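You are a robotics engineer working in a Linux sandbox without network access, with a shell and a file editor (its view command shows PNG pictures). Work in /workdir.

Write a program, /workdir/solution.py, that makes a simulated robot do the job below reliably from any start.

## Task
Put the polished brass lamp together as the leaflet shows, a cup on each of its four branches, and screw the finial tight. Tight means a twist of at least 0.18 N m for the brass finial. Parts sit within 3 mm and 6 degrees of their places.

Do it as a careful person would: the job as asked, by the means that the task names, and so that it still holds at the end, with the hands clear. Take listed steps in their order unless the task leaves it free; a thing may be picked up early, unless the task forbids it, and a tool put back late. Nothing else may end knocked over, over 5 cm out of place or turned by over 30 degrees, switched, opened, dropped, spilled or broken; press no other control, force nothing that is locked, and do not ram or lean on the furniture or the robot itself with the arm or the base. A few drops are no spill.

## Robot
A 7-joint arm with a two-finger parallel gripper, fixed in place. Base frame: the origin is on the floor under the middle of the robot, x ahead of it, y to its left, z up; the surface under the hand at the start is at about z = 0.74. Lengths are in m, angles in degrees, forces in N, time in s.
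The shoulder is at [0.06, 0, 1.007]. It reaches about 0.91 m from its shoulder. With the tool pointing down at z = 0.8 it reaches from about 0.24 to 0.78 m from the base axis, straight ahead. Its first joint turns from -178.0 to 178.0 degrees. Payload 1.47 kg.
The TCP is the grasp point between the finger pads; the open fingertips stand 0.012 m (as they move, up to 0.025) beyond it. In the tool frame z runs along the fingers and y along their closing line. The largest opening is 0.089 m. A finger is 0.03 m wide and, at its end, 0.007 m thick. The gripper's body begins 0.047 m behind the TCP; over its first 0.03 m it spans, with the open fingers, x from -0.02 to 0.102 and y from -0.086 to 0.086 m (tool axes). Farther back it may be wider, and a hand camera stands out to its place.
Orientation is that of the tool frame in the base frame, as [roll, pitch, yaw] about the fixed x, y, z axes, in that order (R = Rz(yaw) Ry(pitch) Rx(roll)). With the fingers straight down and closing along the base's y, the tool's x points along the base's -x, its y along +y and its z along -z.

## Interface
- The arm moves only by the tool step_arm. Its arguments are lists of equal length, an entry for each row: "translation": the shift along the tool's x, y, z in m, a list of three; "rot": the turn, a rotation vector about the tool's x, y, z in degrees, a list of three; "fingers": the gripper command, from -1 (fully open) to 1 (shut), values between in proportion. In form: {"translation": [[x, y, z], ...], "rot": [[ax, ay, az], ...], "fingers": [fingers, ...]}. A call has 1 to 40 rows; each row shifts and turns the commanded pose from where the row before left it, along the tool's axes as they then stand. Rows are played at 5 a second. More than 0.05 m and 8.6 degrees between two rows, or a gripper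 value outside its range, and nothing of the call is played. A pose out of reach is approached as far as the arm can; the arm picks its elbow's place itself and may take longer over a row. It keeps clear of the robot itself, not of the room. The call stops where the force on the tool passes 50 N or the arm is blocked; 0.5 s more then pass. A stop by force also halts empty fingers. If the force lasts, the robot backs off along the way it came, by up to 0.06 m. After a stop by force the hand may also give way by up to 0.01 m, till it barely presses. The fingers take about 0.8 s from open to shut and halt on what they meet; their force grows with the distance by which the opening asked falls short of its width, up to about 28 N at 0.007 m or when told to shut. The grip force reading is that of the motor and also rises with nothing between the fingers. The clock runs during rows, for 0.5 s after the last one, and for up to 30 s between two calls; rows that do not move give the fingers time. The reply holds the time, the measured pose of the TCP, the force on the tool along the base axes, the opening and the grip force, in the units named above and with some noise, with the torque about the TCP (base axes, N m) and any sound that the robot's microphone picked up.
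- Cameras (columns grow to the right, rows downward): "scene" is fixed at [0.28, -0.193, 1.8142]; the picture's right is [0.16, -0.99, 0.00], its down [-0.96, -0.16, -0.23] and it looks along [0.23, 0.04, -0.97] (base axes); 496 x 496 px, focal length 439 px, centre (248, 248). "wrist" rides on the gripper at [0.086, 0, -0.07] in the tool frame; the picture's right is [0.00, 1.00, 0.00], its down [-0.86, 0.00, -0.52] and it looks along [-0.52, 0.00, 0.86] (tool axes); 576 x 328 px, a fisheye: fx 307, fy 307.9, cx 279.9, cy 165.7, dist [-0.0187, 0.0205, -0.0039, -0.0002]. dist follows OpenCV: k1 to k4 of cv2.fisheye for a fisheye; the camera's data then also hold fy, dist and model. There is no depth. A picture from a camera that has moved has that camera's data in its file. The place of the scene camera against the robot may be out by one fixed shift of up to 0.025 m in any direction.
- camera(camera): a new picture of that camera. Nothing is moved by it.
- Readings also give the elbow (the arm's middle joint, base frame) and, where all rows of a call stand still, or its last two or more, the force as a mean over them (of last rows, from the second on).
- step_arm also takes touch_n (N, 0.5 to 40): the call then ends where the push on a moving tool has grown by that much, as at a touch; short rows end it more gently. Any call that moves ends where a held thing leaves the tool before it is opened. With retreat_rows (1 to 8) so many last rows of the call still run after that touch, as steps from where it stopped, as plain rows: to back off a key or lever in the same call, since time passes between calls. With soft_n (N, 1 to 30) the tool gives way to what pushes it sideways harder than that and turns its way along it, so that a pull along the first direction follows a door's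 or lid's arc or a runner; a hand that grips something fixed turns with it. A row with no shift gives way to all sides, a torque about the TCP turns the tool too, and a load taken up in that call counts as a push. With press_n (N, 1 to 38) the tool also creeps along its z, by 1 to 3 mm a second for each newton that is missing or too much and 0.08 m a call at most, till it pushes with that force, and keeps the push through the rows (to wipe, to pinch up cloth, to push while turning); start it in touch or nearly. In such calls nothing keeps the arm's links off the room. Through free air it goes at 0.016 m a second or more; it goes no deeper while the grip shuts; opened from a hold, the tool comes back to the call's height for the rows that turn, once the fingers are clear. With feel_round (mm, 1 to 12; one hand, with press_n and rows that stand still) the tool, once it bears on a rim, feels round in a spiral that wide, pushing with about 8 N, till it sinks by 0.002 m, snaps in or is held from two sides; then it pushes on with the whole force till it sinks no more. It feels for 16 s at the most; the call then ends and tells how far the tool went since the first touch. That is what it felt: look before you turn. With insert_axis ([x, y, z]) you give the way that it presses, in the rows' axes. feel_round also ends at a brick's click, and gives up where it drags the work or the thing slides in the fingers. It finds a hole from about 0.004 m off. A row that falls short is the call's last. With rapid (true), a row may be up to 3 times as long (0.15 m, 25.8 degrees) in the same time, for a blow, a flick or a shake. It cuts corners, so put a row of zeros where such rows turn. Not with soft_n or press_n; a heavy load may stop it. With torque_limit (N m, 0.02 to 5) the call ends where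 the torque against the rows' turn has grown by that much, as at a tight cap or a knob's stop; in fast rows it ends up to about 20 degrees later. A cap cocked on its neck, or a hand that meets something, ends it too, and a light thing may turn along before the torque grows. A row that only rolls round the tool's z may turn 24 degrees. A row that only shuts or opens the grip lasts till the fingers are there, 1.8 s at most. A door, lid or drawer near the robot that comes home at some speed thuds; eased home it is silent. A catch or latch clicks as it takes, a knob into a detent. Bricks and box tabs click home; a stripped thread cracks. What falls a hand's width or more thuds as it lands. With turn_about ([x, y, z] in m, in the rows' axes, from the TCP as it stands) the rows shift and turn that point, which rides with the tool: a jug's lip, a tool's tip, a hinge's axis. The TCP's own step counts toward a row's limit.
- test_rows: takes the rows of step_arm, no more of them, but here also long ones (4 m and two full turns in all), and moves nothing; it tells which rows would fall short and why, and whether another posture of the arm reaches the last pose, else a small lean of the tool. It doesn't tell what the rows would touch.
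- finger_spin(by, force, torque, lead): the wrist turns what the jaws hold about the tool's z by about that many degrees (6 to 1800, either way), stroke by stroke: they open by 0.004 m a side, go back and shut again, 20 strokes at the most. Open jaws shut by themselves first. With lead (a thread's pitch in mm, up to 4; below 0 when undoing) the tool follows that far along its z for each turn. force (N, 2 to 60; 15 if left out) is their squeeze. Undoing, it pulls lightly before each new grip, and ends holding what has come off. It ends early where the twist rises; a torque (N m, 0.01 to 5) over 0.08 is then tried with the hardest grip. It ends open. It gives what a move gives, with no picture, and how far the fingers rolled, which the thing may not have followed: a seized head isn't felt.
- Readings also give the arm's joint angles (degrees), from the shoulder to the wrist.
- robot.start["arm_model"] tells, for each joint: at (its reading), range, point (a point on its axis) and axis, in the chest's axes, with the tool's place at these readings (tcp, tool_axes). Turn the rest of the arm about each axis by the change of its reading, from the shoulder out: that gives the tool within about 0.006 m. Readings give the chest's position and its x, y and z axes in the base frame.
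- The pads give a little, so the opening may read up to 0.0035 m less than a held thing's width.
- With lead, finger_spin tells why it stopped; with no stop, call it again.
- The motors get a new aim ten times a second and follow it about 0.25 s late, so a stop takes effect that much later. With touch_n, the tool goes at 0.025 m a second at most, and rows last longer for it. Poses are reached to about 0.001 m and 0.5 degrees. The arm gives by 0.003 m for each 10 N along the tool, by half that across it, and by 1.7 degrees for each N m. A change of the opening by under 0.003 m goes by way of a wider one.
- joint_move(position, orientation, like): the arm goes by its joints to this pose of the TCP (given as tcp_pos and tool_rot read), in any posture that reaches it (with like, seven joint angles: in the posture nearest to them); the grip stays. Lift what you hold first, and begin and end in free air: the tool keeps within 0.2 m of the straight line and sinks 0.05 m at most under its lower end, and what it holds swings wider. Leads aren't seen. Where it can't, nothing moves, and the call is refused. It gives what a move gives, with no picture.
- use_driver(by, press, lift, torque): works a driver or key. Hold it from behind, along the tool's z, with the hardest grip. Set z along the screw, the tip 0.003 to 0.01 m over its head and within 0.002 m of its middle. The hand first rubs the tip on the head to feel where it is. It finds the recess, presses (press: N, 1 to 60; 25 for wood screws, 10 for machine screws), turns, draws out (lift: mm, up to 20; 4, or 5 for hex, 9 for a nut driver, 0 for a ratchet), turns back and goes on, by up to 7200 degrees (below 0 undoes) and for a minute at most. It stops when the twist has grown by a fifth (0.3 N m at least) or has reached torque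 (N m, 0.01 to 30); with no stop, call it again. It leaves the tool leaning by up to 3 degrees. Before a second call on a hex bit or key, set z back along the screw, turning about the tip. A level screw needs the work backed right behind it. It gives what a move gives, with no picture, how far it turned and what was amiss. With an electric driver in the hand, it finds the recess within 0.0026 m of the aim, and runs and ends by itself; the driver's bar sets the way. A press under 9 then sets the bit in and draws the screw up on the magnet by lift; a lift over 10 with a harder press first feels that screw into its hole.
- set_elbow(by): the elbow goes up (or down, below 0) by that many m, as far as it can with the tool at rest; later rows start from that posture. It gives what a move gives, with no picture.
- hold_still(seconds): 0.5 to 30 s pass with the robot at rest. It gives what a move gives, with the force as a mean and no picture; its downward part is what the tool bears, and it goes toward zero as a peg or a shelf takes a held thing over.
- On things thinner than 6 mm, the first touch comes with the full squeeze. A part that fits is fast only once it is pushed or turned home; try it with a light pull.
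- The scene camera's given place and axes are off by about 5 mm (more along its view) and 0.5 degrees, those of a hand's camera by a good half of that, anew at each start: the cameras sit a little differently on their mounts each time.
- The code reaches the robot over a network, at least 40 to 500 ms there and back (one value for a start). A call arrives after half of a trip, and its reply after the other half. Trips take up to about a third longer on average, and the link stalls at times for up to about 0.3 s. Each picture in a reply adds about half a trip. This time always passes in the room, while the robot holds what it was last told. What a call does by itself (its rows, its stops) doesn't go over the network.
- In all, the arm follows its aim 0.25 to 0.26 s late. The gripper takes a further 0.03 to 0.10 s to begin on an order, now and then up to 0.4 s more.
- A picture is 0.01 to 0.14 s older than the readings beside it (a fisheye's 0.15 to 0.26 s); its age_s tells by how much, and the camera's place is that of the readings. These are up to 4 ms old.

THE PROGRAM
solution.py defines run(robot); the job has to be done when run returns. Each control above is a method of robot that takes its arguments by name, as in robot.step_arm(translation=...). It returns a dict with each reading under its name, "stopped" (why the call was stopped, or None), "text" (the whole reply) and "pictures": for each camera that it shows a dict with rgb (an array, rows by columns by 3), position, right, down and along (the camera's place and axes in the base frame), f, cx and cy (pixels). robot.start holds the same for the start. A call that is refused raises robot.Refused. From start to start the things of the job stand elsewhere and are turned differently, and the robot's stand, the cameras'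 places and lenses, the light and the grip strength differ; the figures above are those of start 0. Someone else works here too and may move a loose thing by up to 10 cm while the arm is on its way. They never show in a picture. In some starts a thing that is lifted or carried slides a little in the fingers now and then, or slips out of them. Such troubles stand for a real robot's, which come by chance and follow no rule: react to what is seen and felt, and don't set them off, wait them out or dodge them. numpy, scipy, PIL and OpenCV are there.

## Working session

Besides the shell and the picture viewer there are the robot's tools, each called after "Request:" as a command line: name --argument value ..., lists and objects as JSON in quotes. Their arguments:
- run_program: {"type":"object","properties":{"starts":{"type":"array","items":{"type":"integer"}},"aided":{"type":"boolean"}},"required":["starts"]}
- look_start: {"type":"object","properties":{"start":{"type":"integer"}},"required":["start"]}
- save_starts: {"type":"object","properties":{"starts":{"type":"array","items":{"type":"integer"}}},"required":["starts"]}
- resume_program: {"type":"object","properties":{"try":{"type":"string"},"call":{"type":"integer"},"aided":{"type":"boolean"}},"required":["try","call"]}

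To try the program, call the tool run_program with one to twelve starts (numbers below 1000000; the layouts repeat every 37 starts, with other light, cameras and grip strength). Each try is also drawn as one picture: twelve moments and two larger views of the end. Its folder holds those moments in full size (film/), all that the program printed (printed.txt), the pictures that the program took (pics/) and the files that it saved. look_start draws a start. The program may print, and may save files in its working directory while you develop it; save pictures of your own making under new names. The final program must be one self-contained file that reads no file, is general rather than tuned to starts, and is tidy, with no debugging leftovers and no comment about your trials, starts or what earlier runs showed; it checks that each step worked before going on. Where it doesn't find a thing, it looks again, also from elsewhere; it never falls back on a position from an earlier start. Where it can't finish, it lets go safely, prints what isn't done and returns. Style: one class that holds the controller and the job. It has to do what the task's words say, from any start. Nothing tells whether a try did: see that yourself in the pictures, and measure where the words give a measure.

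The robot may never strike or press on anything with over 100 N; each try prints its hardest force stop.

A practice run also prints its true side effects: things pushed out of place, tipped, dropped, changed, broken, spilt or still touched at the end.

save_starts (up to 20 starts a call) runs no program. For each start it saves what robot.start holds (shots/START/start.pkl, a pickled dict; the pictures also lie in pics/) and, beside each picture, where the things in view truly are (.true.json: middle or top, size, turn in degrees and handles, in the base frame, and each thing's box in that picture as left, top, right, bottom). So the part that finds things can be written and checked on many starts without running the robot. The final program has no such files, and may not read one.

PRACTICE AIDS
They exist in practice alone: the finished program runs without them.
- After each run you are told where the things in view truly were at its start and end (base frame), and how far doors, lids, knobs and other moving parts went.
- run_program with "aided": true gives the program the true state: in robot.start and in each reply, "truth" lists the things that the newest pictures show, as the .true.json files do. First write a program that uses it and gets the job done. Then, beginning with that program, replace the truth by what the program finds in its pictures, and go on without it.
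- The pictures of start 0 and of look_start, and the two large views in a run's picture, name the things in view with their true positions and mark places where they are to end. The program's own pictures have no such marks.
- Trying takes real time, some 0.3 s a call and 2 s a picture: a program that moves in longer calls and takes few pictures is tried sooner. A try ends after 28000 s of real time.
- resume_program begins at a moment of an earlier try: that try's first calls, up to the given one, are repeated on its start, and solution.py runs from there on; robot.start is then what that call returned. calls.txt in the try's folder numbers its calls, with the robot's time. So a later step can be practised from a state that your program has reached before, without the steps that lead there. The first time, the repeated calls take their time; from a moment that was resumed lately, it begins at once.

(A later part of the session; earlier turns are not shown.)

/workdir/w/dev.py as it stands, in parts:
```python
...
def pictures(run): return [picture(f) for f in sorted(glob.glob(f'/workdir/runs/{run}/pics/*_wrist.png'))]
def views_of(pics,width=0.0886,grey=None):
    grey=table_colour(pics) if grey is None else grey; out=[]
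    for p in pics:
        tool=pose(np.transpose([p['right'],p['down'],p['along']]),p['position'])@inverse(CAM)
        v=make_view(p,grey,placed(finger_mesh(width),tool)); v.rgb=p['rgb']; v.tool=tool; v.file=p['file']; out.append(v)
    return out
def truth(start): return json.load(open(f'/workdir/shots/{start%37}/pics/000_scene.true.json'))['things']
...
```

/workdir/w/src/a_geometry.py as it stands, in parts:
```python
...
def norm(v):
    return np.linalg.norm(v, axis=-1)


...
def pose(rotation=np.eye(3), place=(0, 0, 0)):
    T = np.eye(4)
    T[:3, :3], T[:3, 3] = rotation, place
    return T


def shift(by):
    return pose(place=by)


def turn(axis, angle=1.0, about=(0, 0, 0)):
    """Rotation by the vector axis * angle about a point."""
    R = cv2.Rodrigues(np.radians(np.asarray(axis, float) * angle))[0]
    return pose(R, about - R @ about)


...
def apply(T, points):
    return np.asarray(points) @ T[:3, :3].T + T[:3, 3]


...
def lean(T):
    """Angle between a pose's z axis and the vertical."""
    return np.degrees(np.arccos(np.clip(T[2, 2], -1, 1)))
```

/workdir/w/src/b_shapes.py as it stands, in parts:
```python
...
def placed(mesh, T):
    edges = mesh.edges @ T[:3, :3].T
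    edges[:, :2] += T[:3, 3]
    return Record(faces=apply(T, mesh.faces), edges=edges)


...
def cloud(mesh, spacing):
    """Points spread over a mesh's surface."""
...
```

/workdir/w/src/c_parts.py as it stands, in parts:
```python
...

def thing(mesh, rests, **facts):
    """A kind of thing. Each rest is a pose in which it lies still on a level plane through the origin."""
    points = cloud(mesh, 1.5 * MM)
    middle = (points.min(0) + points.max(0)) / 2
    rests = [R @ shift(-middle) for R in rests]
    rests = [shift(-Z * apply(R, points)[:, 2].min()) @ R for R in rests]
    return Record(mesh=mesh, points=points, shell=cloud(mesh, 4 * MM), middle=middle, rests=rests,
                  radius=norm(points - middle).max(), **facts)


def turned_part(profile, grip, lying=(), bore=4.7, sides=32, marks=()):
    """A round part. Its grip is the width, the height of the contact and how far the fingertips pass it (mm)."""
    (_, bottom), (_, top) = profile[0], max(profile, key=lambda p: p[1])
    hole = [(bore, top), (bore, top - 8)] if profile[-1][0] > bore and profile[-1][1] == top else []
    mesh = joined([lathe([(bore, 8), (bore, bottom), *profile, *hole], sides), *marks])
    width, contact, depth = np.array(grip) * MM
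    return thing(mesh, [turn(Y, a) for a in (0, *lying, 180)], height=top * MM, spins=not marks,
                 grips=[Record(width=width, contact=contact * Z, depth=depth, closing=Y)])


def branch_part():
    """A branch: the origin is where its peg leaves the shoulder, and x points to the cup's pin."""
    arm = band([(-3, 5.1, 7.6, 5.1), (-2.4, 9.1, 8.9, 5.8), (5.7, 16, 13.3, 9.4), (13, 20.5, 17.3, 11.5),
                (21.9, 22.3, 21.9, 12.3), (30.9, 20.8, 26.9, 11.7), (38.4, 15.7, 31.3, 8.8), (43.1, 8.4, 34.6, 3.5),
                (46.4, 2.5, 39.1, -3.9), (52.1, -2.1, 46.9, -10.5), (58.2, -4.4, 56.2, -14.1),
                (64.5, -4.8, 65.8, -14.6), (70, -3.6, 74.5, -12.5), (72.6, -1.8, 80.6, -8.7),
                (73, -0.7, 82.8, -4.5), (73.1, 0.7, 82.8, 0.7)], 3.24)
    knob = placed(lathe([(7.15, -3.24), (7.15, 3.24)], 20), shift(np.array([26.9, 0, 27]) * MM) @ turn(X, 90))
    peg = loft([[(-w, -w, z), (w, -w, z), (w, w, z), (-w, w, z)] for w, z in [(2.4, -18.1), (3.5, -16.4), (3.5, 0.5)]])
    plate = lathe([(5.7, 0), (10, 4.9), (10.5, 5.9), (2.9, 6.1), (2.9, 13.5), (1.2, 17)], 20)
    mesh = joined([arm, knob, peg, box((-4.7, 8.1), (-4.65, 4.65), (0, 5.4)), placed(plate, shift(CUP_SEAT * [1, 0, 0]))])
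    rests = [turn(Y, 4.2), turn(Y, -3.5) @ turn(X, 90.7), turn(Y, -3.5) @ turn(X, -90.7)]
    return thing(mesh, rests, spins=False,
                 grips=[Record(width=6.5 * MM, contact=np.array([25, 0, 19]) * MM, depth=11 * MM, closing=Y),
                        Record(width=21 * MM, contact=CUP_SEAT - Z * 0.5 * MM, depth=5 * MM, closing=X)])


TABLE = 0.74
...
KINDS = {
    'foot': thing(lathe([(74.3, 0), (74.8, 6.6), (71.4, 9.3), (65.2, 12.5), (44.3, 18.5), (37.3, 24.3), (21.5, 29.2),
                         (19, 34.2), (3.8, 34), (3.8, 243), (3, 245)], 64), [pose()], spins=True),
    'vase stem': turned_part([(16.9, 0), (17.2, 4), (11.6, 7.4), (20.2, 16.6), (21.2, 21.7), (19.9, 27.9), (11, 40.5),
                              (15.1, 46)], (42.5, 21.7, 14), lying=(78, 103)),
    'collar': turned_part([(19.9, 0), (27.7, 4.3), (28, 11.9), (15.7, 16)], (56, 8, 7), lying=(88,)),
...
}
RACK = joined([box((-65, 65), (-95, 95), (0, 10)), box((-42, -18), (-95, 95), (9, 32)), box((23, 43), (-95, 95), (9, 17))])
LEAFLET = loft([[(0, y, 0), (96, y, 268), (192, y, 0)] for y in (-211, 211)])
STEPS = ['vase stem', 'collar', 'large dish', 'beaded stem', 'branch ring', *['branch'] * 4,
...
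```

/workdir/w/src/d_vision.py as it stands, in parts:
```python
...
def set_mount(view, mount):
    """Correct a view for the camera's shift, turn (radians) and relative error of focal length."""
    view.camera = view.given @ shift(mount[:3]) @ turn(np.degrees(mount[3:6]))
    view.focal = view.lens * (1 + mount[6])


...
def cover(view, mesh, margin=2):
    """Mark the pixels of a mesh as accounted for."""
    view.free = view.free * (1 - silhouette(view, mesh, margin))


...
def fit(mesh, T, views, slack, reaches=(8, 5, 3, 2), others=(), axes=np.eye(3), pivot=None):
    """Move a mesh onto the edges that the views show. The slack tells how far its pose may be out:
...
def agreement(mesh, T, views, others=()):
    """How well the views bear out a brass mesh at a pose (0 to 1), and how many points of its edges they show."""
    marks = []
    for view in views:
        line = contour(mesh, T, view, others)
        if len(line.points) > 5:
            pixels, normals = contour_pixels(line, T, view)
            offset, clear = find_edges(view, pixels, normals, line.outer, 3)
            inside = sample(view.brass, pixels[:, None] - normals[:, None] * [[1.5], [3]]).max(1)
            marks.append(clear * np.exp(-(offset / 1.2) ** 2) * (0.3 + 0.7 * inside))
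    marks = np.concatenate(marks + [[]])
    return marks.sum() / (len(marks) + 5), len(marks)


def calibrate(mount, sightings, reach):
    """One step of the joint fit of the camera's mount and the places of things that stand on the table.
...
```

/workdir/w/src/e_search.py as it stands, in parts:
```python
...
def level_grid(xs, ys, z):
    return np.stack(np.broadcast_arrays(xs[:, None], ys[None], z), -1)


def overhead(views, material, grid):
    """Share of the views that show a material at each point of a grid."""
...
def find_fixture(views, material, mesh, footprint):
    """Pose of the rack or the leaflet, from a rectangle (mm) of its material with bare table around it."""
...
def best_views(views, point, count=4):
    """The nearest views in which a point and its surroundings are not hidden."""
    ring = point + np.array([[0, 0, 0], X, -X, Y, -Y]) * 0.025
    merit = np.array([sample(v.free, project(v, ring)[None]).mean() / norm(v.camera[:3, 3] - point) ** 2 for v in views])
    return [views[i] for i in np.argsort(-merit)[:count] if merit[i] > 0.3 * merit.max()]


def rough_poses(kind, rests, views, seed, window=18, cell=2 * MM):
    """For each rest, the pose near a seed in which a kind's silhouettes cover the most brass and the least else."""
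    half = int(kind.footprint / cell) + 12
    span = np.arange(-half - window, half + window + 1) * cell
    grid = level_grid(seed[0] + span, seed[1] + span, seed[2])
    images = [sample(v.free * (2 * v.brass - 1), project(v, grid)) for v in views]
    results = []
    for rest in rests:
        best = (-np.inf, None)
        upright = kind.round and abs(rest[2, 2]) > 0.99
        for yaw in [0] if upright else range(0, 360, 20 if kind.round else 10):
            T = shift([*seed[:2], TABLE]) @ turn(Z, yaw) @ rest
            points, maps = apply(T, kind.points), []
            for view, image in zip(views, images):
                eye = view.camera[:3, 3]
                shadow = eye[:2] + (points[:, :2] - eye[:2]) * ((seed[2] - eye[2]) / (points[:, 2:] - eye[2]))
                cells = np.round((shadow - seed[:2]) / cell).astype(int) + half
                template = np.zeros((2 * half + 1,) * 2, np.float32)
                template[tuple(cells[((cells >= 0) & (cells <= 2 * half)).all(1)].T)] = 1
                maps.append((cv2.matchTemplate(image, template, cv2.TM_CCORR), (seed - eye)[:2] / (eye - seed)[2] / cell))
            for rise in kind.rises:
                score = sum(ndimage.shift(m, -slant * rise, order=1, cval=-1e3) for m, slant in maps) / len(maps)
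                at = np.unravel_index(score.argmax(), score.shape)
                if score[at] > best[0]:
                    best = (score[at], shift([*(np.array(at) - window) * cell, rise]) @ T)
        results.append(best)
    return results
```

View /workdir/w/m0.png

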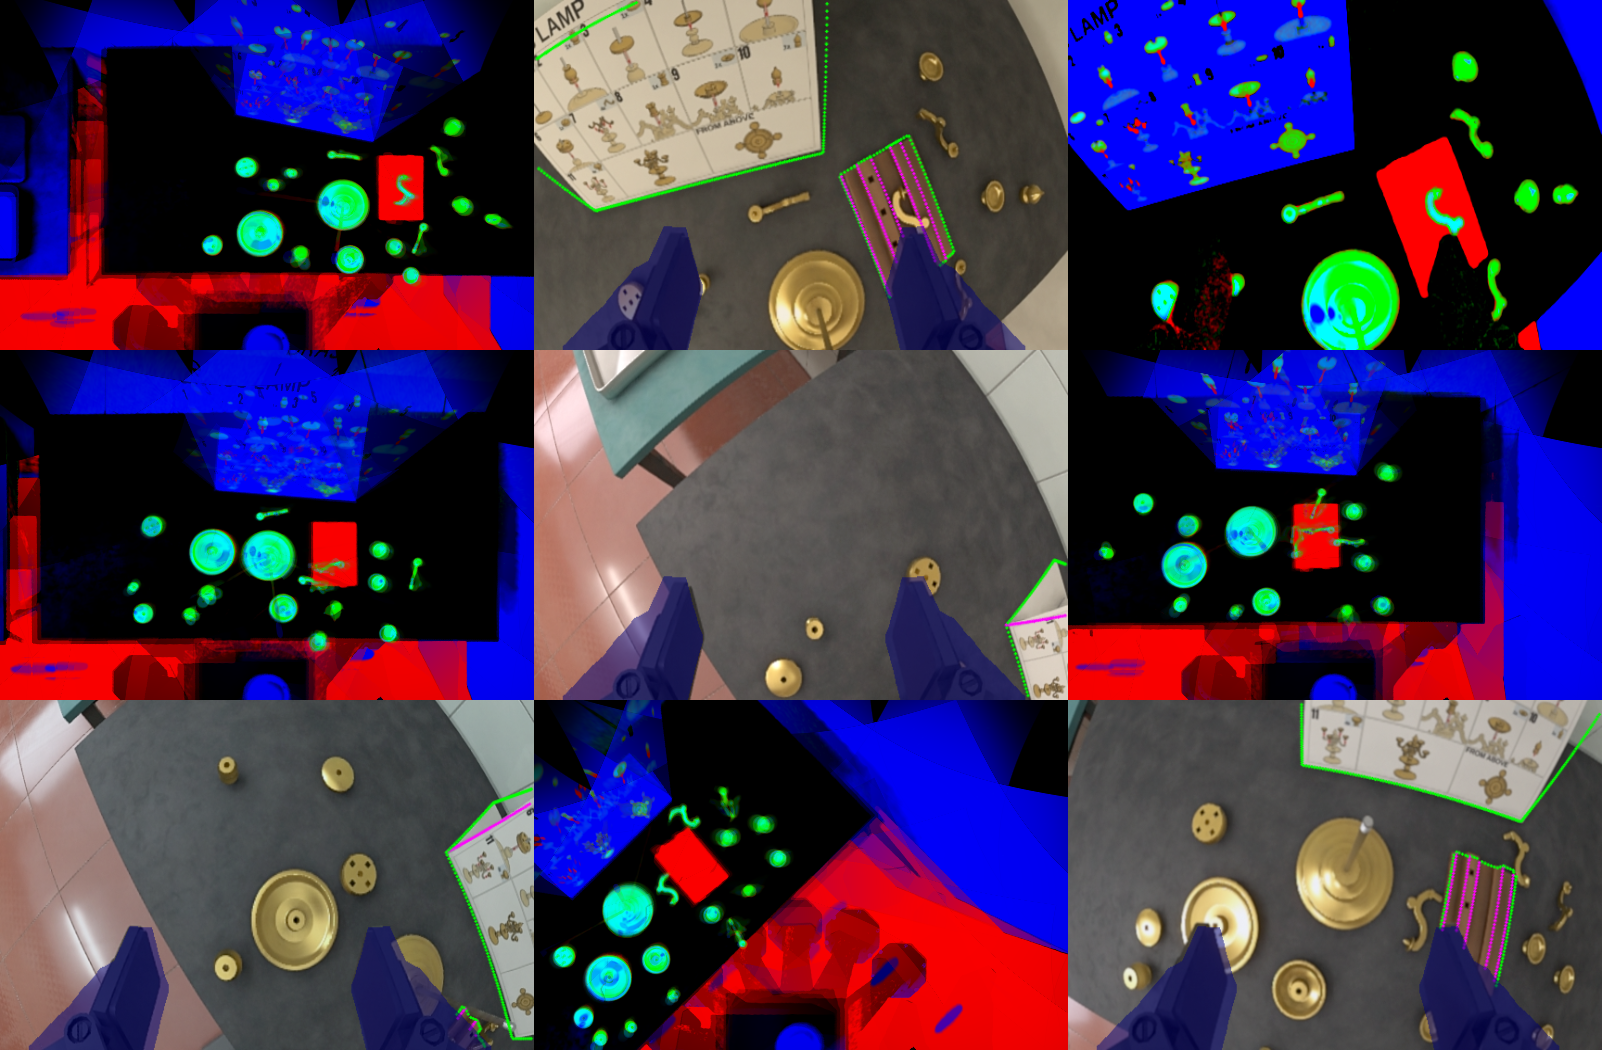

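```bash
cd /workdir; python - <<'E'
s=open('w/src/c_parts.py').read()
s=s.replace('''def thing(mesh, rests, **facts):
    """A kind of thing. Each rest is a pose in which it lies still on a level plane through the origin."""
    points = cloud(mesh, 1.5 * MM)
    middle = (points.min(0) + points.max(0)) / 2
    rests = [R @ shift(-middle) for R in rests]
    rests = [shift(-Z * apply(R, points)[:, 2].min()) @ R for R in rests]
    return Record(mesh=mesh, points=points, shell=cloud(mesh, 4 * MM), middle=middle, rests=rests,
                  radius=norm(points - middle).max(), **facts)
''','''def make_kind(mesh, rests, round=True, rises=(0,), **facts):
    """A kind of part. Rests are the ways it lies still, rises the heights over the table at which it may do so."""
    corners = mesh.edges[:, 0]
    middle = (corners.min(0) + corners.max(0)) / 2
    rests = [R @ shift(-middle) for R in rests]
    rests = [shift(-Z * apply(R, corners)[:, 2].min()) @ R for R in rests]
    points = cloud(mesh, 1.5 * MM)
    points = points[points[:, 2] < 0.07]
    return Record(mesh=mesh, points=points, shell=cloud(mesh, 4 * MM), middle=middle, rests=rests, round=round,
                  rises=rises, radius=max(norm(apply(R, points)[:, :2]).max() for R in rests), **facts)
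''').replace("return thing(","return make_kind(").replace("'foot': thing(","'foot': make_kind(")
s=s.replace(", spins=not marks,\n                 grips",",\n                     grips").replace("rests, spins=False,\n                 grips","rests, round=False, rises=(0, 0.008, 0.016, 0.028),\n                     grips").replace("\n                        Record(width=21","\n                            Record(width=21").replace(", [pose()], spins=True)",", [pose()])")
s=s.replace("(96, y, 268)","(139, y, 265)").replace("(0, 10)), box((-42, -18), (-95, 95), (9, 32)), box((23, 43), (-95, 95), (9, 17))","(0, 10)), box((-43, -20), (-95, 95), (9, 32)), box((21, 42), (-95, 95), (9, 17))")
open('w/src/c_parts.py','w').write(s)
s=open('w/src/e_search.py').read()
s=s.replace("kind.footprint","kind.radius")
s+='''

def settle(kind, T, views, others=(), reaches=(6, 4, 3, 2)):
    """Refine the pose of a loose part. Only one that stands on its base is taken to be level on the table."""
    level = kind.round and lean(T) < 1 and abs(T[2, 3] - TABLE) < MM
    slack = (5, 5, 0.01, 0.01, 0.01, 20) if level else (5, 5, 3, 6, 6, 10)
    return fit(kind.mesh, T, views, slack, reaches, others, pivot=kind.middle)


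def identify(kinds, views, seed):
    """What the brass at a seed may be: for the likely kinds, their best pose and how well it fits."""
    found = {}
    for rests in (slice(0, 1), slice(1, None)):
        rough = [(score, name, T) for name in kinds
                 for score, T in rough_poses(KINDS[name], KINDS[name].rests[rests], views, seed)]
        rough.sort(key=lambda r: -r[0])
        most = max([r[0] for r in rough[:1]] + [f.cover for f in found.values()])
        for score, name, T in rough[:5]:
            if score > max(0.7 * most, 20):
                kind = KINDS[name]
                T = settle(kind, T, views)
                quality = agreement(kind.mesh, T, views)[0]
                print('     ', name, round(lean(T)), round(score), round(quality, 2))
                if name not in found or quality * score > found[name].quality * found[name].cover:
                    found[name] = Record(name=name, kind=kind, pose=T, quality=quality, cover=score)
    return found


def find_parts(views, kinds):
    """Account for the brass in the views, the largest patch first. Gives the candidates for each thing found."""
    xs, ys = np.arange(0.05, 1.05, 0.003), np.arange(-0.85, 0.9, 0.003)
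    grids = [level_grid(xs, ys, TABLE + z) for z in (0.008, 0.028)]
    share = np.array([overhead(views, 'brass', grid) for grid in grids])
    things = []
    while True:
        labels, count = ndimage.label(ndimage.maximum_filter(share.max(0), 3) > 0.6)
        areas = np.bincount(labels[share.max(0) > 0.6], minlength=count + 2)
        if areas.max() < 12 or len(things) > 30:
            return things
        patch = labels == areas.argmax()
        inner = ndimage.distance_transform_edt(patch)
        seed = np.mean(grids, 0)[inner > 0.7 * inner.max()].mean(0)
        close = best_views(views, seed, 3)
        print('  seed', seed, areas.max(), len(close))
        found = identify(kinds, close, seed) if close else {}
        best = max(found.values(), key=lambda f: f.quality * f.cover, default=None)
        if best is None or best.quality < 0.15:
            share[:, patch & (norm(grids[0] - seed) < 0.05)] = 0
            continue
        things.append(found)
        for view in views:
            cover(view, placed(best.kind.mesh, best.pose))
        near = norm(grids[0] - seed) < 0.12
        near = np.ix_(near.any(1), near.any(0))
        for layer, grid in zip(share, grids):
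            layer[near] = np.minimum(layer[near], overhead(views, 'brass', grid[near]))
            layer[norm(grid - seed)[..., ] < 0.012] = 0


'''
open('w/src/e_search.py','w').write(s)
E
cat > /tmp/t.py <<'E'
exec(open('/workdir/w/dev.py').read())
s=int(sys.argv[1]); t=time.time()
V=views_of(pictures(f'011_start{s}')[1:])
L=find_fixture(V,'paper',LEAFLET,((0,100),(-211,211)))
for v in V: cover(v,placed(LEAFLET,L),4)
th=find_parts(V,list(KINDS)); print(time.time()-t,len(th))
TR=truth(s)
for f in th:
    b=max(f.values(),key=lambda f:f.quality*f.cover); c=apply(b.pose,b.kind.middle)
    t=min(TR,key=lambda t:norm(t['centre']-c)); print(b.name,round(b.quality,2),round(lean(b.pose)),t['name'],t['tilt'],((c-t['centre'])*1e3).round(1))
E
python /tmp/t.py 2
```

```text
  seed [ 0.4851 -0.2384  0.758 ] 1923 3
      foot 0 3610 0.6
      large dish 0 3184 0.25
      large dish 173 3145 0.37
  seed [0.4017 0.0221 0.758 ] 1606 3
      large dish 0 2835 0.59
      foot 0 2243 0.1
      large dish 179 2837 0.75
  seed [ 0.3242 -0.2489  0.758 ] 610 2
      small dish 0 1021 0.67
      branch ring 0 768 0.24
      small dish 173 1027 0.6
      branch ring 172 763 0.34
  seed [0.5994 0.0628 0.758 ] 316 3
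      branch ring 0 629 0.44
      collar 0 615 0.53
      cup 0 454 0.21
      branch ring 176 633 0.44
      collar 178 609 0.63
      vase stem 100 483 0.2
      vase stem 78 481 0.21
  seed [0.3652 0.1634 0.758 ] 299 3
      collar 0 481 0.56
      branch ring 0 384 0.21
      collar 178 481 0.58
      cup 173 388 0.24
      branch ring 176 387 0.47
      cup 62 349 0.15
      vase stem 107 347 0.17
  seed [ 0.7155 -0.5531  0.758 ] 259 3
      cup 0 442 0.5
      vase stem 0 393 0.29
      beaded stem 0 378 0.26
      finial 0 375 0.26
      cup 62 423 0.35
      vase stem 172 398 0.25
      vase stem 103 388 0.22
      vase stem 73 387 0.25
      collar 85 378 0.22
  seed [ 0.4865 -0.5784  0.758 ] 252 3
      cup 0 427 0.56
      vase stem 0 368 0.28
      beaded stem 0 348 0.26
      finial 0 336 0.27
      collar 0 311 0.24
      cup 60 400 0.39
      vase stem 74 378 0.31
      vase stem 177 376 0.26
      vase stem 99 370 0.32
      beaded stem 94 347 0.29
  seed [ 0.2783 -0.4315  0.758 ] 229 3
      cup 0 359 0.5
      beaded stem 0 313 0.3
      vase stem 0 305 0.32
      finial 0 297 0.31
      cup 64 347 0.4
      beaded stem 175 312 0.3
      beaded stem 93 312 0.27
      cup 178 303 0.36
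      vase stem 171 303 0.36
  seed [ 0.5259 -0.4121  0.758 ] 219 3
      branch 7 138 0.21
      slim stem 0 98 0.17
      branch 82 267 0.57
  seed [ 0.3628 -0.3832  0.758 ] 216 3
      cup 0 370 0.55
      vase stem 0 343 0.36
      beaded stem 0 296 0.27
      finial 0 284 0.28
      vase stem 175 344 0.41
      cup 63 342 0.38
      vase stem 77 317 0.3
      vase stem 103 315 0.28
      beaded stem 88 303 0.31
  seed [ 0.6157 -0.5165  0.758 ] 188 3
      branch 4 248 0.39
  seed [ 0.3425 -0.101   0.758 ] 187 3
      vase stem 0 336 0.48
      finial 0 322 0.19
      beaded stem 0 319 0.19
      cup 0 290 0.21
      slim stem 0 236 0.14
      beaded stem 173 321 0.23
      vase stem 176 316 0.39
      beaded stem 98 316 0.21
      cup 61 314 0.25
      vase stem 75 286 0.15
  seed [ 0.4442 -0.6753  0.758 ] 151 3
      finial 0 300 0.4
      beaded stem 0 288 0.26
      slim stem 0 250 0.17
      beaded stem 175 290 0.27
      beaded stem 99 261 0.18
      finial 173 254 0.16
      finial 87 250 0.18
      collar 83 248 0.18
  seed [ 0.6373 -0.1994  0.758 ] 129 3
      branch 3 164 0.49
  seed [ 0.4165 -0.4663  0.758 ] 126 3
      branch 5 214 0.6
  seed [ 0.5481 -0.0184  0.758 ] 103 3
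      slim stem 0 123 0.39
      beaded stem 0 111 0.41
      finial 0 103 0.25
      slim stem 176 123 0.43
      slim stem 90 117 0.25
      beaded stem 180 112 0.45
  seed [ 0.5831 -0.073   0.758 ] 74 3
      slim stem 0 145 0.64
      slim stem 179 144 0.64
46.12507176399231 17
foot 0.6 0 lamp foot 0 [-2.  -1.4  0.5]
large dish 0.75 179 large oil dish 0 [-2.  -1.6  2.7]
small dish 0.67 0 small oil dish 0 [-2.7 -1.5 -0. ]
collar 0.63 178 branch ring 0 [-0.5 -2.2  5.1]
collar 0.58 178 brass collar 0 [-0.2 -2.5 -0.9]
cup 0.5 0 oil cup 0 [-2.5 -3.1  0.5]
cup 0.56 0 oil cup 0 [-2.7 -2.5  0.5]
cup 0.5 0 oil cup 0 [-1.4 -1.   0.5]
branch 0.57 82 lamp branch 76 [-3.1 -2.6 -0.7]
cup 0.55 0 oil cup 0 [-2.3 -1.8  0.5]
branch 0.39 4 lamp branch 4 [-2.3 -2.6  0.2]
vase stem 0.48 0 vase stem 0 [-1.7 -2.4 -0. ]
finial 0.4 0 oil cup 0 [-44.9 -99.7  16. ]
branch 0.49 3 lamp branch 4 [-1.4 -3.1 -2.3]
branch 0.6 5 lamp branch 4 [-2.1 -1.4  1.6]
slim stem 0.43 176 beaded stem 0 [-2.  -3.2 -3.3]
slim stem 0.64 179 slim stem 0 [-1.3 -2.5 -0.2]
```

```bash
cd /workdir; python - <<'E'
s=open('w/src/e_search.py').read()
s=s[:s.index('def settle(')]+'''def settle(kind, T, views, propped, others=(), reaches=(6, 4, 3, 2)):
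    """Refine the pose of a loose part, which rests on the table unless it may be propped on something."""
    slack = (5, 5, 3, 6, 6, 15) if propped or not kind.round else (5, 5, 0.02, 0.05, 0.05, 15)
    return fit(kind.mesh, T, views, slack, reaches, others, pivot=kind.middle)


def identify(names, views, seed):
    """What the brass at a seed may be: for the likely kinds, the best pose and the evidence for it."""
    found, most = {}, 25
    for rests in (slice(0, 1), slice(1, None)):
        rough = [(score, name, T) for name in names
                 for score, T in rough_poses(KINDS[name], KINDS[name].rests[rests], views, seed)]
        rough.sort(key=lambda r: -r[0])
        for score, name, T in rough[:5]:
            most = max(most, score)
            if score > 0.7 * most:
                kind = KINDS[name]
                if name == 'branch ring':
                    T = max((T @ turn(Z, a) for a in range(0, 90, 15)), key=lambda T: agreement(kind.mesh, T, views)[0])
                T = settle(kind, T, views, False)
                quality, length = agreement(kind.mesh, T, views)
                evidence = (quality - 0.25) * length * (0.8 if rests.start and kind.round else 1)
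                print('     ', name, round(lean(T)), round(score), round(quality, 2), round(evidence))
                if name not in found or evidence > found[name].evidence:
                    found[name] = Record(name=name, kind=kind, pose=T, quality=quality, evidence=evidence, cover=score)
    return {name: f for name, f in found.items() if f.cover > 0.7 * most and f.evidence > 0}


def find_parts(views, names):
    """Account for the brass in the views, the largest patch first. Yields the candidates for each thing found."""
    xs, ys = np.arange(0.05, 1.05, 0.003), np.arange(-0.85, 0.9, 0.003)
    grids = [level_grid(xs, ys, TABLE + z) for z in (0.008, 0.028)]
    share = np.array([overhead(views, 'brass', grid) for grid in grids])
    for _ in range(40):
        labels, count = ndimage.label(ndimage.maximum_filter(share.max(0), 3) > 0.6)
        areas = np.bincount(labels[share.max(0) > 0.6], minlength=1)
        if areas.max() < 12:
            return
        patch = labels == areas.argmax()
        inner = ndimage.distance_transform_edt(patch)
        seed = np.mean(grids, 0)[inner > 0.7 * inner.max()].mean(0)
        distance = norm((grids[0] - seed)[..., :2])
        close = best_views(views, seed, 3)
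        print('  seed', seed, areas.max(), len(close))
        found = identify(names, close, seed) if close else {}
        if not found:
            share[:, patch & (distance < 0.05)] = 0
            continue
        yield found
        best = max(found.values(), key=lambda f: f.evidence)
        for view in views:
            cover(view, placed(best.kind.mesh, best.pose))
        near = np.ix_((distance < 0.12).any(1), (distance < 0.12).any(0))
        for layer, grid in zip(share, grids):
            layer[near] = np.minimum(layer[near], overhead(views, 'brass', grid[near]))


'''
open('w/src/e_search.py','w').write(s)
s=open('w/src/d_vision.py').read()
s=s.replace('''    marks = []
    for view in views:''','''    marks, length = 0, 0
    for view in views:''').replace('''            marks.append(clear * np.exp(-(offset / 1.2) ** 2) * (0.3 + 0.7 * inside))
    marks = np.concatenate(marks + [[]])
    return marks.sum() / (len(marks) + 5), len(marks)''','''            marks += line.step * np.sum(clear * np.exp(-(offset / 1.2) ** 2) * (0.3 + 0.7 * inside))
            length += line.step * len(pixels)
    return marks / (length + 10), length''').replace("and how many points of its edges they show","and the length of edge (px) that they show")
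open('w/src/d_vision.py','w').write(s)
E
cat > /tmp/t.py <<'E'
exec(open('/workdir/w/dev.py').read())
s=int(sys.argv[1]); t=time.time()
V=views_of(pictures(f'011_start{s}')[1:])
L=find_fixture(V,'paper',LEAFLET,((0,100),(-211,211)))
for v in V: cover(v,placed(LEAFLET,L),4)
free=[v.free for v in V]
big=[max(f.values(),key=lambda f:f.evidence) for f in itertools.islice(find_parts(V,['foot','large dish','small dish']),3)]
for v,f in zip(V,free): v.free=f
m=np.zeros(7)
for reach in (6,4,3,2,2): m=calibrate(m,[(p,V) for p in big],reach)
print('mount',m[:3]*1e3,np.degrees(m[3:6]),m[6],time.time()-t)
for v in V: set_mount(v,m)
th=list(find_parts(V,list(KINDS))); print(time.time()-t,len(th))
TR=truth(s); B=[]
for f in th:
    o=sorted(f.values(),key=lambda f:-f.evidence); b=o[0]; c=apply(b.pose,b.kind.middle); B.append(b)
    t=min(TR,key=lambda t:norm(t['centre']-c)); print('=',b.name,round(b.quality,2),round(lean(b.pose)),'|',t['name'],t['tilt'],((c-t['centre'])*1e3).round(1),[(f.name,round(f.evidence)) for f in o])
for reach in (3,2,2): m=calibrate(m,[(p,V) for p in B if p.kind.round],reach)
print('mount',m[:3]*1e3,np.degrees(m[3:6]),m[6])
pickle.dump((m,[(b.name,b.pose) for b in B]),open(f'/tmp/det{s}.pkl','wb'))
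E
export OMP_NUM_THREADS=1 OPENBLAS_NUM_THREADS=1; (python /tmp/t.py 2 > /tmp/o2; python /tmp/t.py 10 > /tmp/o10) & (python /tmp/t.py 13 > /tmp/o13; python /tmp/t.py 26 > /tmp/o26); wait; grep -hv '^  ' /tmp/o2 /tmp/o10 /tmp/o13 /tmp/o26
```

```text
mount [ 0.8406 -0.7638 -1.9335] [-0.0519 -0.3363 -0.1627] -0.0009786737409444787 6.306586503982544
46.434192419052124 17
= foot 0.69 0 | lamp foot 0 [-0.3 -0.5  0.5] [('foot', 626), ('large dish', 40)]
= large dish 0.63 0 | large oil dish 0 [-0.9  0.5 -0. ] [('large dish', 573)]
= small dish 0.68 0 | small oil dish 0 [-1.  -0.3 -0. ] [('small dish', 337), ('branch ring', 10)]
= branch ring 0.57 0 | branch ring 0 [ 0.2 -0.5  0. ] [('branch ring', 373), ('collar', 203)]
= collar 0.58 0 | brass collar 0 [-0.5  0.  -0. ] [('collar', 162), ('branch ring', 31)]
= cup 0.48 0 | oil cup 0 [ 0.1 -1.9  0.5] [('cup', 110), ('vase stem', 19), ('beaded stem', 9), ('finial', 7)]
= cup 0.57 0 | oil cup 0 [-0.9 -1.7  0.5] [('cup', 181), ('vase stem', 43), ('beaded stem', 15), ('finial', 7), ('collar', 7)]
= cup 0.52 0 | oil cup 0 [-0.3 -0.6  0.5] [('cup', 147), ('vase stem', 46), ('beaded stem', 17), ('finial', 12)]
= branch 0.59 81 | lamp branch 76 [-1.5 -1.2  1.4] [('branch', 308)]
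= cup 0.59 0 | oil cup 0 [-1.2 -1.   0.5] [('cup', 205), ('vase stem', 69), ('finial', 21), ('beaded stem', 16)]
= vase stem 0.49 0 | vase stem 0 [-0.7 -0.4  0. ] [('vase stem', 130)]
= branch 0.43 5 | lamp branch 4 [-0.5 -1.4  0.3] [('branch', 137)]
= finial 0.41 0 | oil cup 0 [-42.8 -99.   16. ] [('finial', 44), ('beaded stem', 1)]
= branch 0.61 5 | lamp branch 4 [-0.9 -1.   0.4] [('branch', 317)]
= branch 0.59 5 | lamp branch 4 [-0.3 -1.4 -0.1] [('branch', 287)]
= beaded stem 0.5 0 | beaded stem 0 [-0.1 -0.5  0. ] [('beaded stem', 135), ('slim stem', 77), ('finial', 18)]
= slim stem 0.75 0 | slim stem 0 [ 0. -1.  0.] [('slim stem', 176)]
mount [ 0.7957 -0.9362 -1.76  ] [-0.0786 -0.3333 -0.1702] -0.0013444050646413215
mount [-0.3966  3.1453  0.4796] [-0.0574  0.3199 -0.2577] 0.001979797508107457 6.463204383850098
50.87726902961731 17
= foot 0.6 0 | lamp foot 0 [-1.1  1.8  0.5] [('foot', 437), ('large dish', 13)]
= large dish 0.65 0 | large oil dish 0 [-1.3  1.6 -0. ] [('large dish', 555)]
= small dish 0.71 0 | small oil dish 0 [-1.6  1.9 -0. ] [('small dish', 574)]
= branch ring 0.52 0 | branch ring 0 [-0.9  1.4  0. ] [('branch ring', 218), ('collar', 55), ('vase stem', 6)]
= collar 0.65 0 | brass collar 0 [-1.8  1.5 -0. ] [('collar', 196), ('branch ring', 58)]
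= branch 0.45 90 | lamp branch 90 [ 1.   2.7 -0.6] [('branch', 183)]
= branch 0.58 90 | lamp branch 90 [-0.3  1.6  0.5] [('branch', 297)]
= cup 0.6 0 | oil cup 0 [-0.1  1.   0.5] [('cup', 208), ('vase stem', 55), ('beaded stem', 3)]
= cup 0.53 0 | oil cup 0 [1.2 1.5 0.5] [('cup', 162), ('vase stem', 33), ('finial', 9), ('beaded stem', 1)]
= cup 0.61 0 | oil cup 0 [0.4 1.9 0.5] [('cup', 222), ('vase stem', 84), ('beaded stem', 14)]
= cup 0.51 0 | oil cup 0 [0.6 1.6 0.5] [('cup', 145), ('vase stem', 33), ('beaded stem', 32)]
= vase stem 0.6 0 | vase stem 0 [-1.   0.8  0. ] [('vase stem', 176), ('finial', 57), ('beaded stem', 8)]
= branch 0.36 5 | lamp branch 4 [ 1.   2.  -0.5] [('branch', 93)]
= beaded stem 0.5 0 | beaded stem 0 [-1.6  1.3  0. ] [('beaded stem', 133), ('slim stem', 74), ('finial', 10)]
= branch 0.47 4 | lamp branch 4 [-0.6  1.1 -0.1] [('branch', 193)]
= finial 0.33 0 | oil cup 0 [  68.6 -109.    16. ] [('finial', 29)]
= slim stem 0.63 0 | slim stem 0 [-1.1  0.8  0. ] [('slim stem', 132)]
mount [-0.6202  3.2587  0.3733] [-0.0724  0.3695 -0.2706] 0.0018458303968952627
mount [-0.9813  0.1292 -2.2639] [-0.0134 -0.152   0.0022] -0.0028629274813955375 6.774304628372192
43.998459577560425 17
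= foot 0.56 0 | lamp foot 0 [-0.3 -1.4  0.5] [('foot', 461), ('large dish', 102)]
= large dish 0.62 0 | large oil dish 0 [-0.5 -1.3 -0. ] [('large dish', 620)]
= small dish 0.62 0 | small oil dish 0 [ 0.6 -0.4 -0. ] [('small dish', 377), ('branch ring', 21)]
= branch ring 0.48 0 | branch ring 0 [-0.1 -0.9  0. ] [('branch ring', 220), ('collar', 69)]
= collar 0.69 0 | brass collar 0 [ 0.1 -0.2 -0. ] [('collar', 238), ('branch ring', 69), ('cup', 7), ('vase stem', 0)]
= cup 0.57 0 | oil cup 0 [ 0.4 -1.6  0.5] [('cup', 169), ('beaded stem', 18), ('vase stem', 6), ('finial', 2)]
= cup 0.45 0 | oil cup 0 [ 1.3 -1.6  0.5] [('cup', 104), ('beaded stem', 3)]
= cup 0.7 0 | oil cup 0 [ 0.3 -1.2  0.5] [('cup', 266), ('vase stem', 65), ('beaded stem', 27)]
= vase stem 0.62 0 | vase stem 0 [ 0.2 -0.8 -0. ] [('vase stem', 206)]
= cup 0.68 0 | oil cup 0 [-0.1 -1.1  0.5] [('cup', 244), ('vase stem', 126), ('finial', 22), ('beaded stem', 10)]
= branch 0.43 17 | lamp branch 19 [ 0.4 -1.1 -0.1] [('branch', 149)]
= branch 0.59 5 | lamp branch 4 [-0.3 -0.8  1.3] [('branch', 297)]
= branch 0.47 2 | lamp branch 2 [-0.1 -0.8  0.7] [('branch', 157)]
= beaded stem 0.6 0 | beaded stem 0 [-0.7 -1.   0. ] [('beaded stem', 140), ('finial', 15), ('slim stem', 9), ('cup', 4)]
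= finial 0.46 0 | lamp branch 19 [-80.3 -69.7  -0. ] [('finial', 57), ('beaded stem', 6)]
= branch 0.54 5 | lamp branch 4 [-0.7 -1.   0.5] [('branch', 264)]
= slim stem 0.67 0 | slim stem 0 [-0.4 -0.3  0. ] [('slim stem', 139)]
mount [-0.4844 -0.4385 -2.7564] [-0.0957 -0.1798  0.0352] -0.0019261641052598056
mount [ 1.4785  1.3894 -1.9363] [ 0.0979 -0.038   0.0119] 0.000172790177283248 6.648210048675537
46.29531502723694 17
= foot 0.63 0 | lamp foot 0 [1.1 1.1 0.5] [('foot', 541), ('large dish', 74)]
= large dish 0.63 0 | large oil dish 0 [ 0.7  1.2 -0. ] [('large dish', 642)]
= small dish 0.7 0 | small oil dish 0 [ 0.7  0.8 -0. ] [('small dish', 507), ('branch ring', 29)]
= collar 0.66 0 | brass collar 0 [1.7 2.2 0. ] [('collar', 185), ('branch ring', 64)]
= branch ring 0.46 0 | branch ring 0 [1.7 1.2 0. ] [('branch ring', 204), ('collar', 35)]
= cup 0.49 0 | oil cup 0 [0.9 0.  0.5] [('cup', 135), ('vase stem', 4), ('beaded stem', 3)]
= cup 0.64 0 | oil cup 0 [1.6 0.2 0.5] [('cup', 211), ('vase stem', 68), ('beaded stem', 51), ('finial', 38)]
= cup 0.61 0 | oil cup 0 [ 1.3 -0.   0.5] [('cup', 213), ('beaded stem', 18), ('vase stem', 14), ('finial', 14)]
= cup 0.72 0 | oil cup 0 [1.2 0.5 0.5] [('cup', 283), ('vase stem', 111), ('beaded stem', 27)]
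= vase stem 0.7 0 | vase stem 0 [ 0.3  0.2 -0. ] [('vase stem', 262), ('finial', 64), ('beaded stem', 14)]
= branch 0.46 3 | lamp branch 4 [0.7 0.5 0.7] [('branch', 187)]
= beaded stem 0.57 0 | beaded stem 0 [1.1 2.1 0. ] [('beaded stem', 129), ('finial', 16)]
= finial 0.44 0 | oil cup 0 [-23.2 109.3  16. ] [('finial', 54), ('beaded stem', 14)]
= branch 0.45 2 | lamp branch 0 [1.4 0.9 0.1] [('branch', 186)]
= branch 0.53 12 | lamp branch 12 [1.8 0.6 0.4] [('branch', 213)]
= slim stem 0.68 0 | slim stem 0 [0.3 0.3 0. ] [('slim stem', 150)]
= branch 0.48 4 | lamp branch 4 [ 1.1  1.5 -0.6] [('branch', 214)]
mount [ 1.5936  1.7406 -1.7705] [ 0.1097 -0.0433  0.0048] 0.00014754450831007008
```

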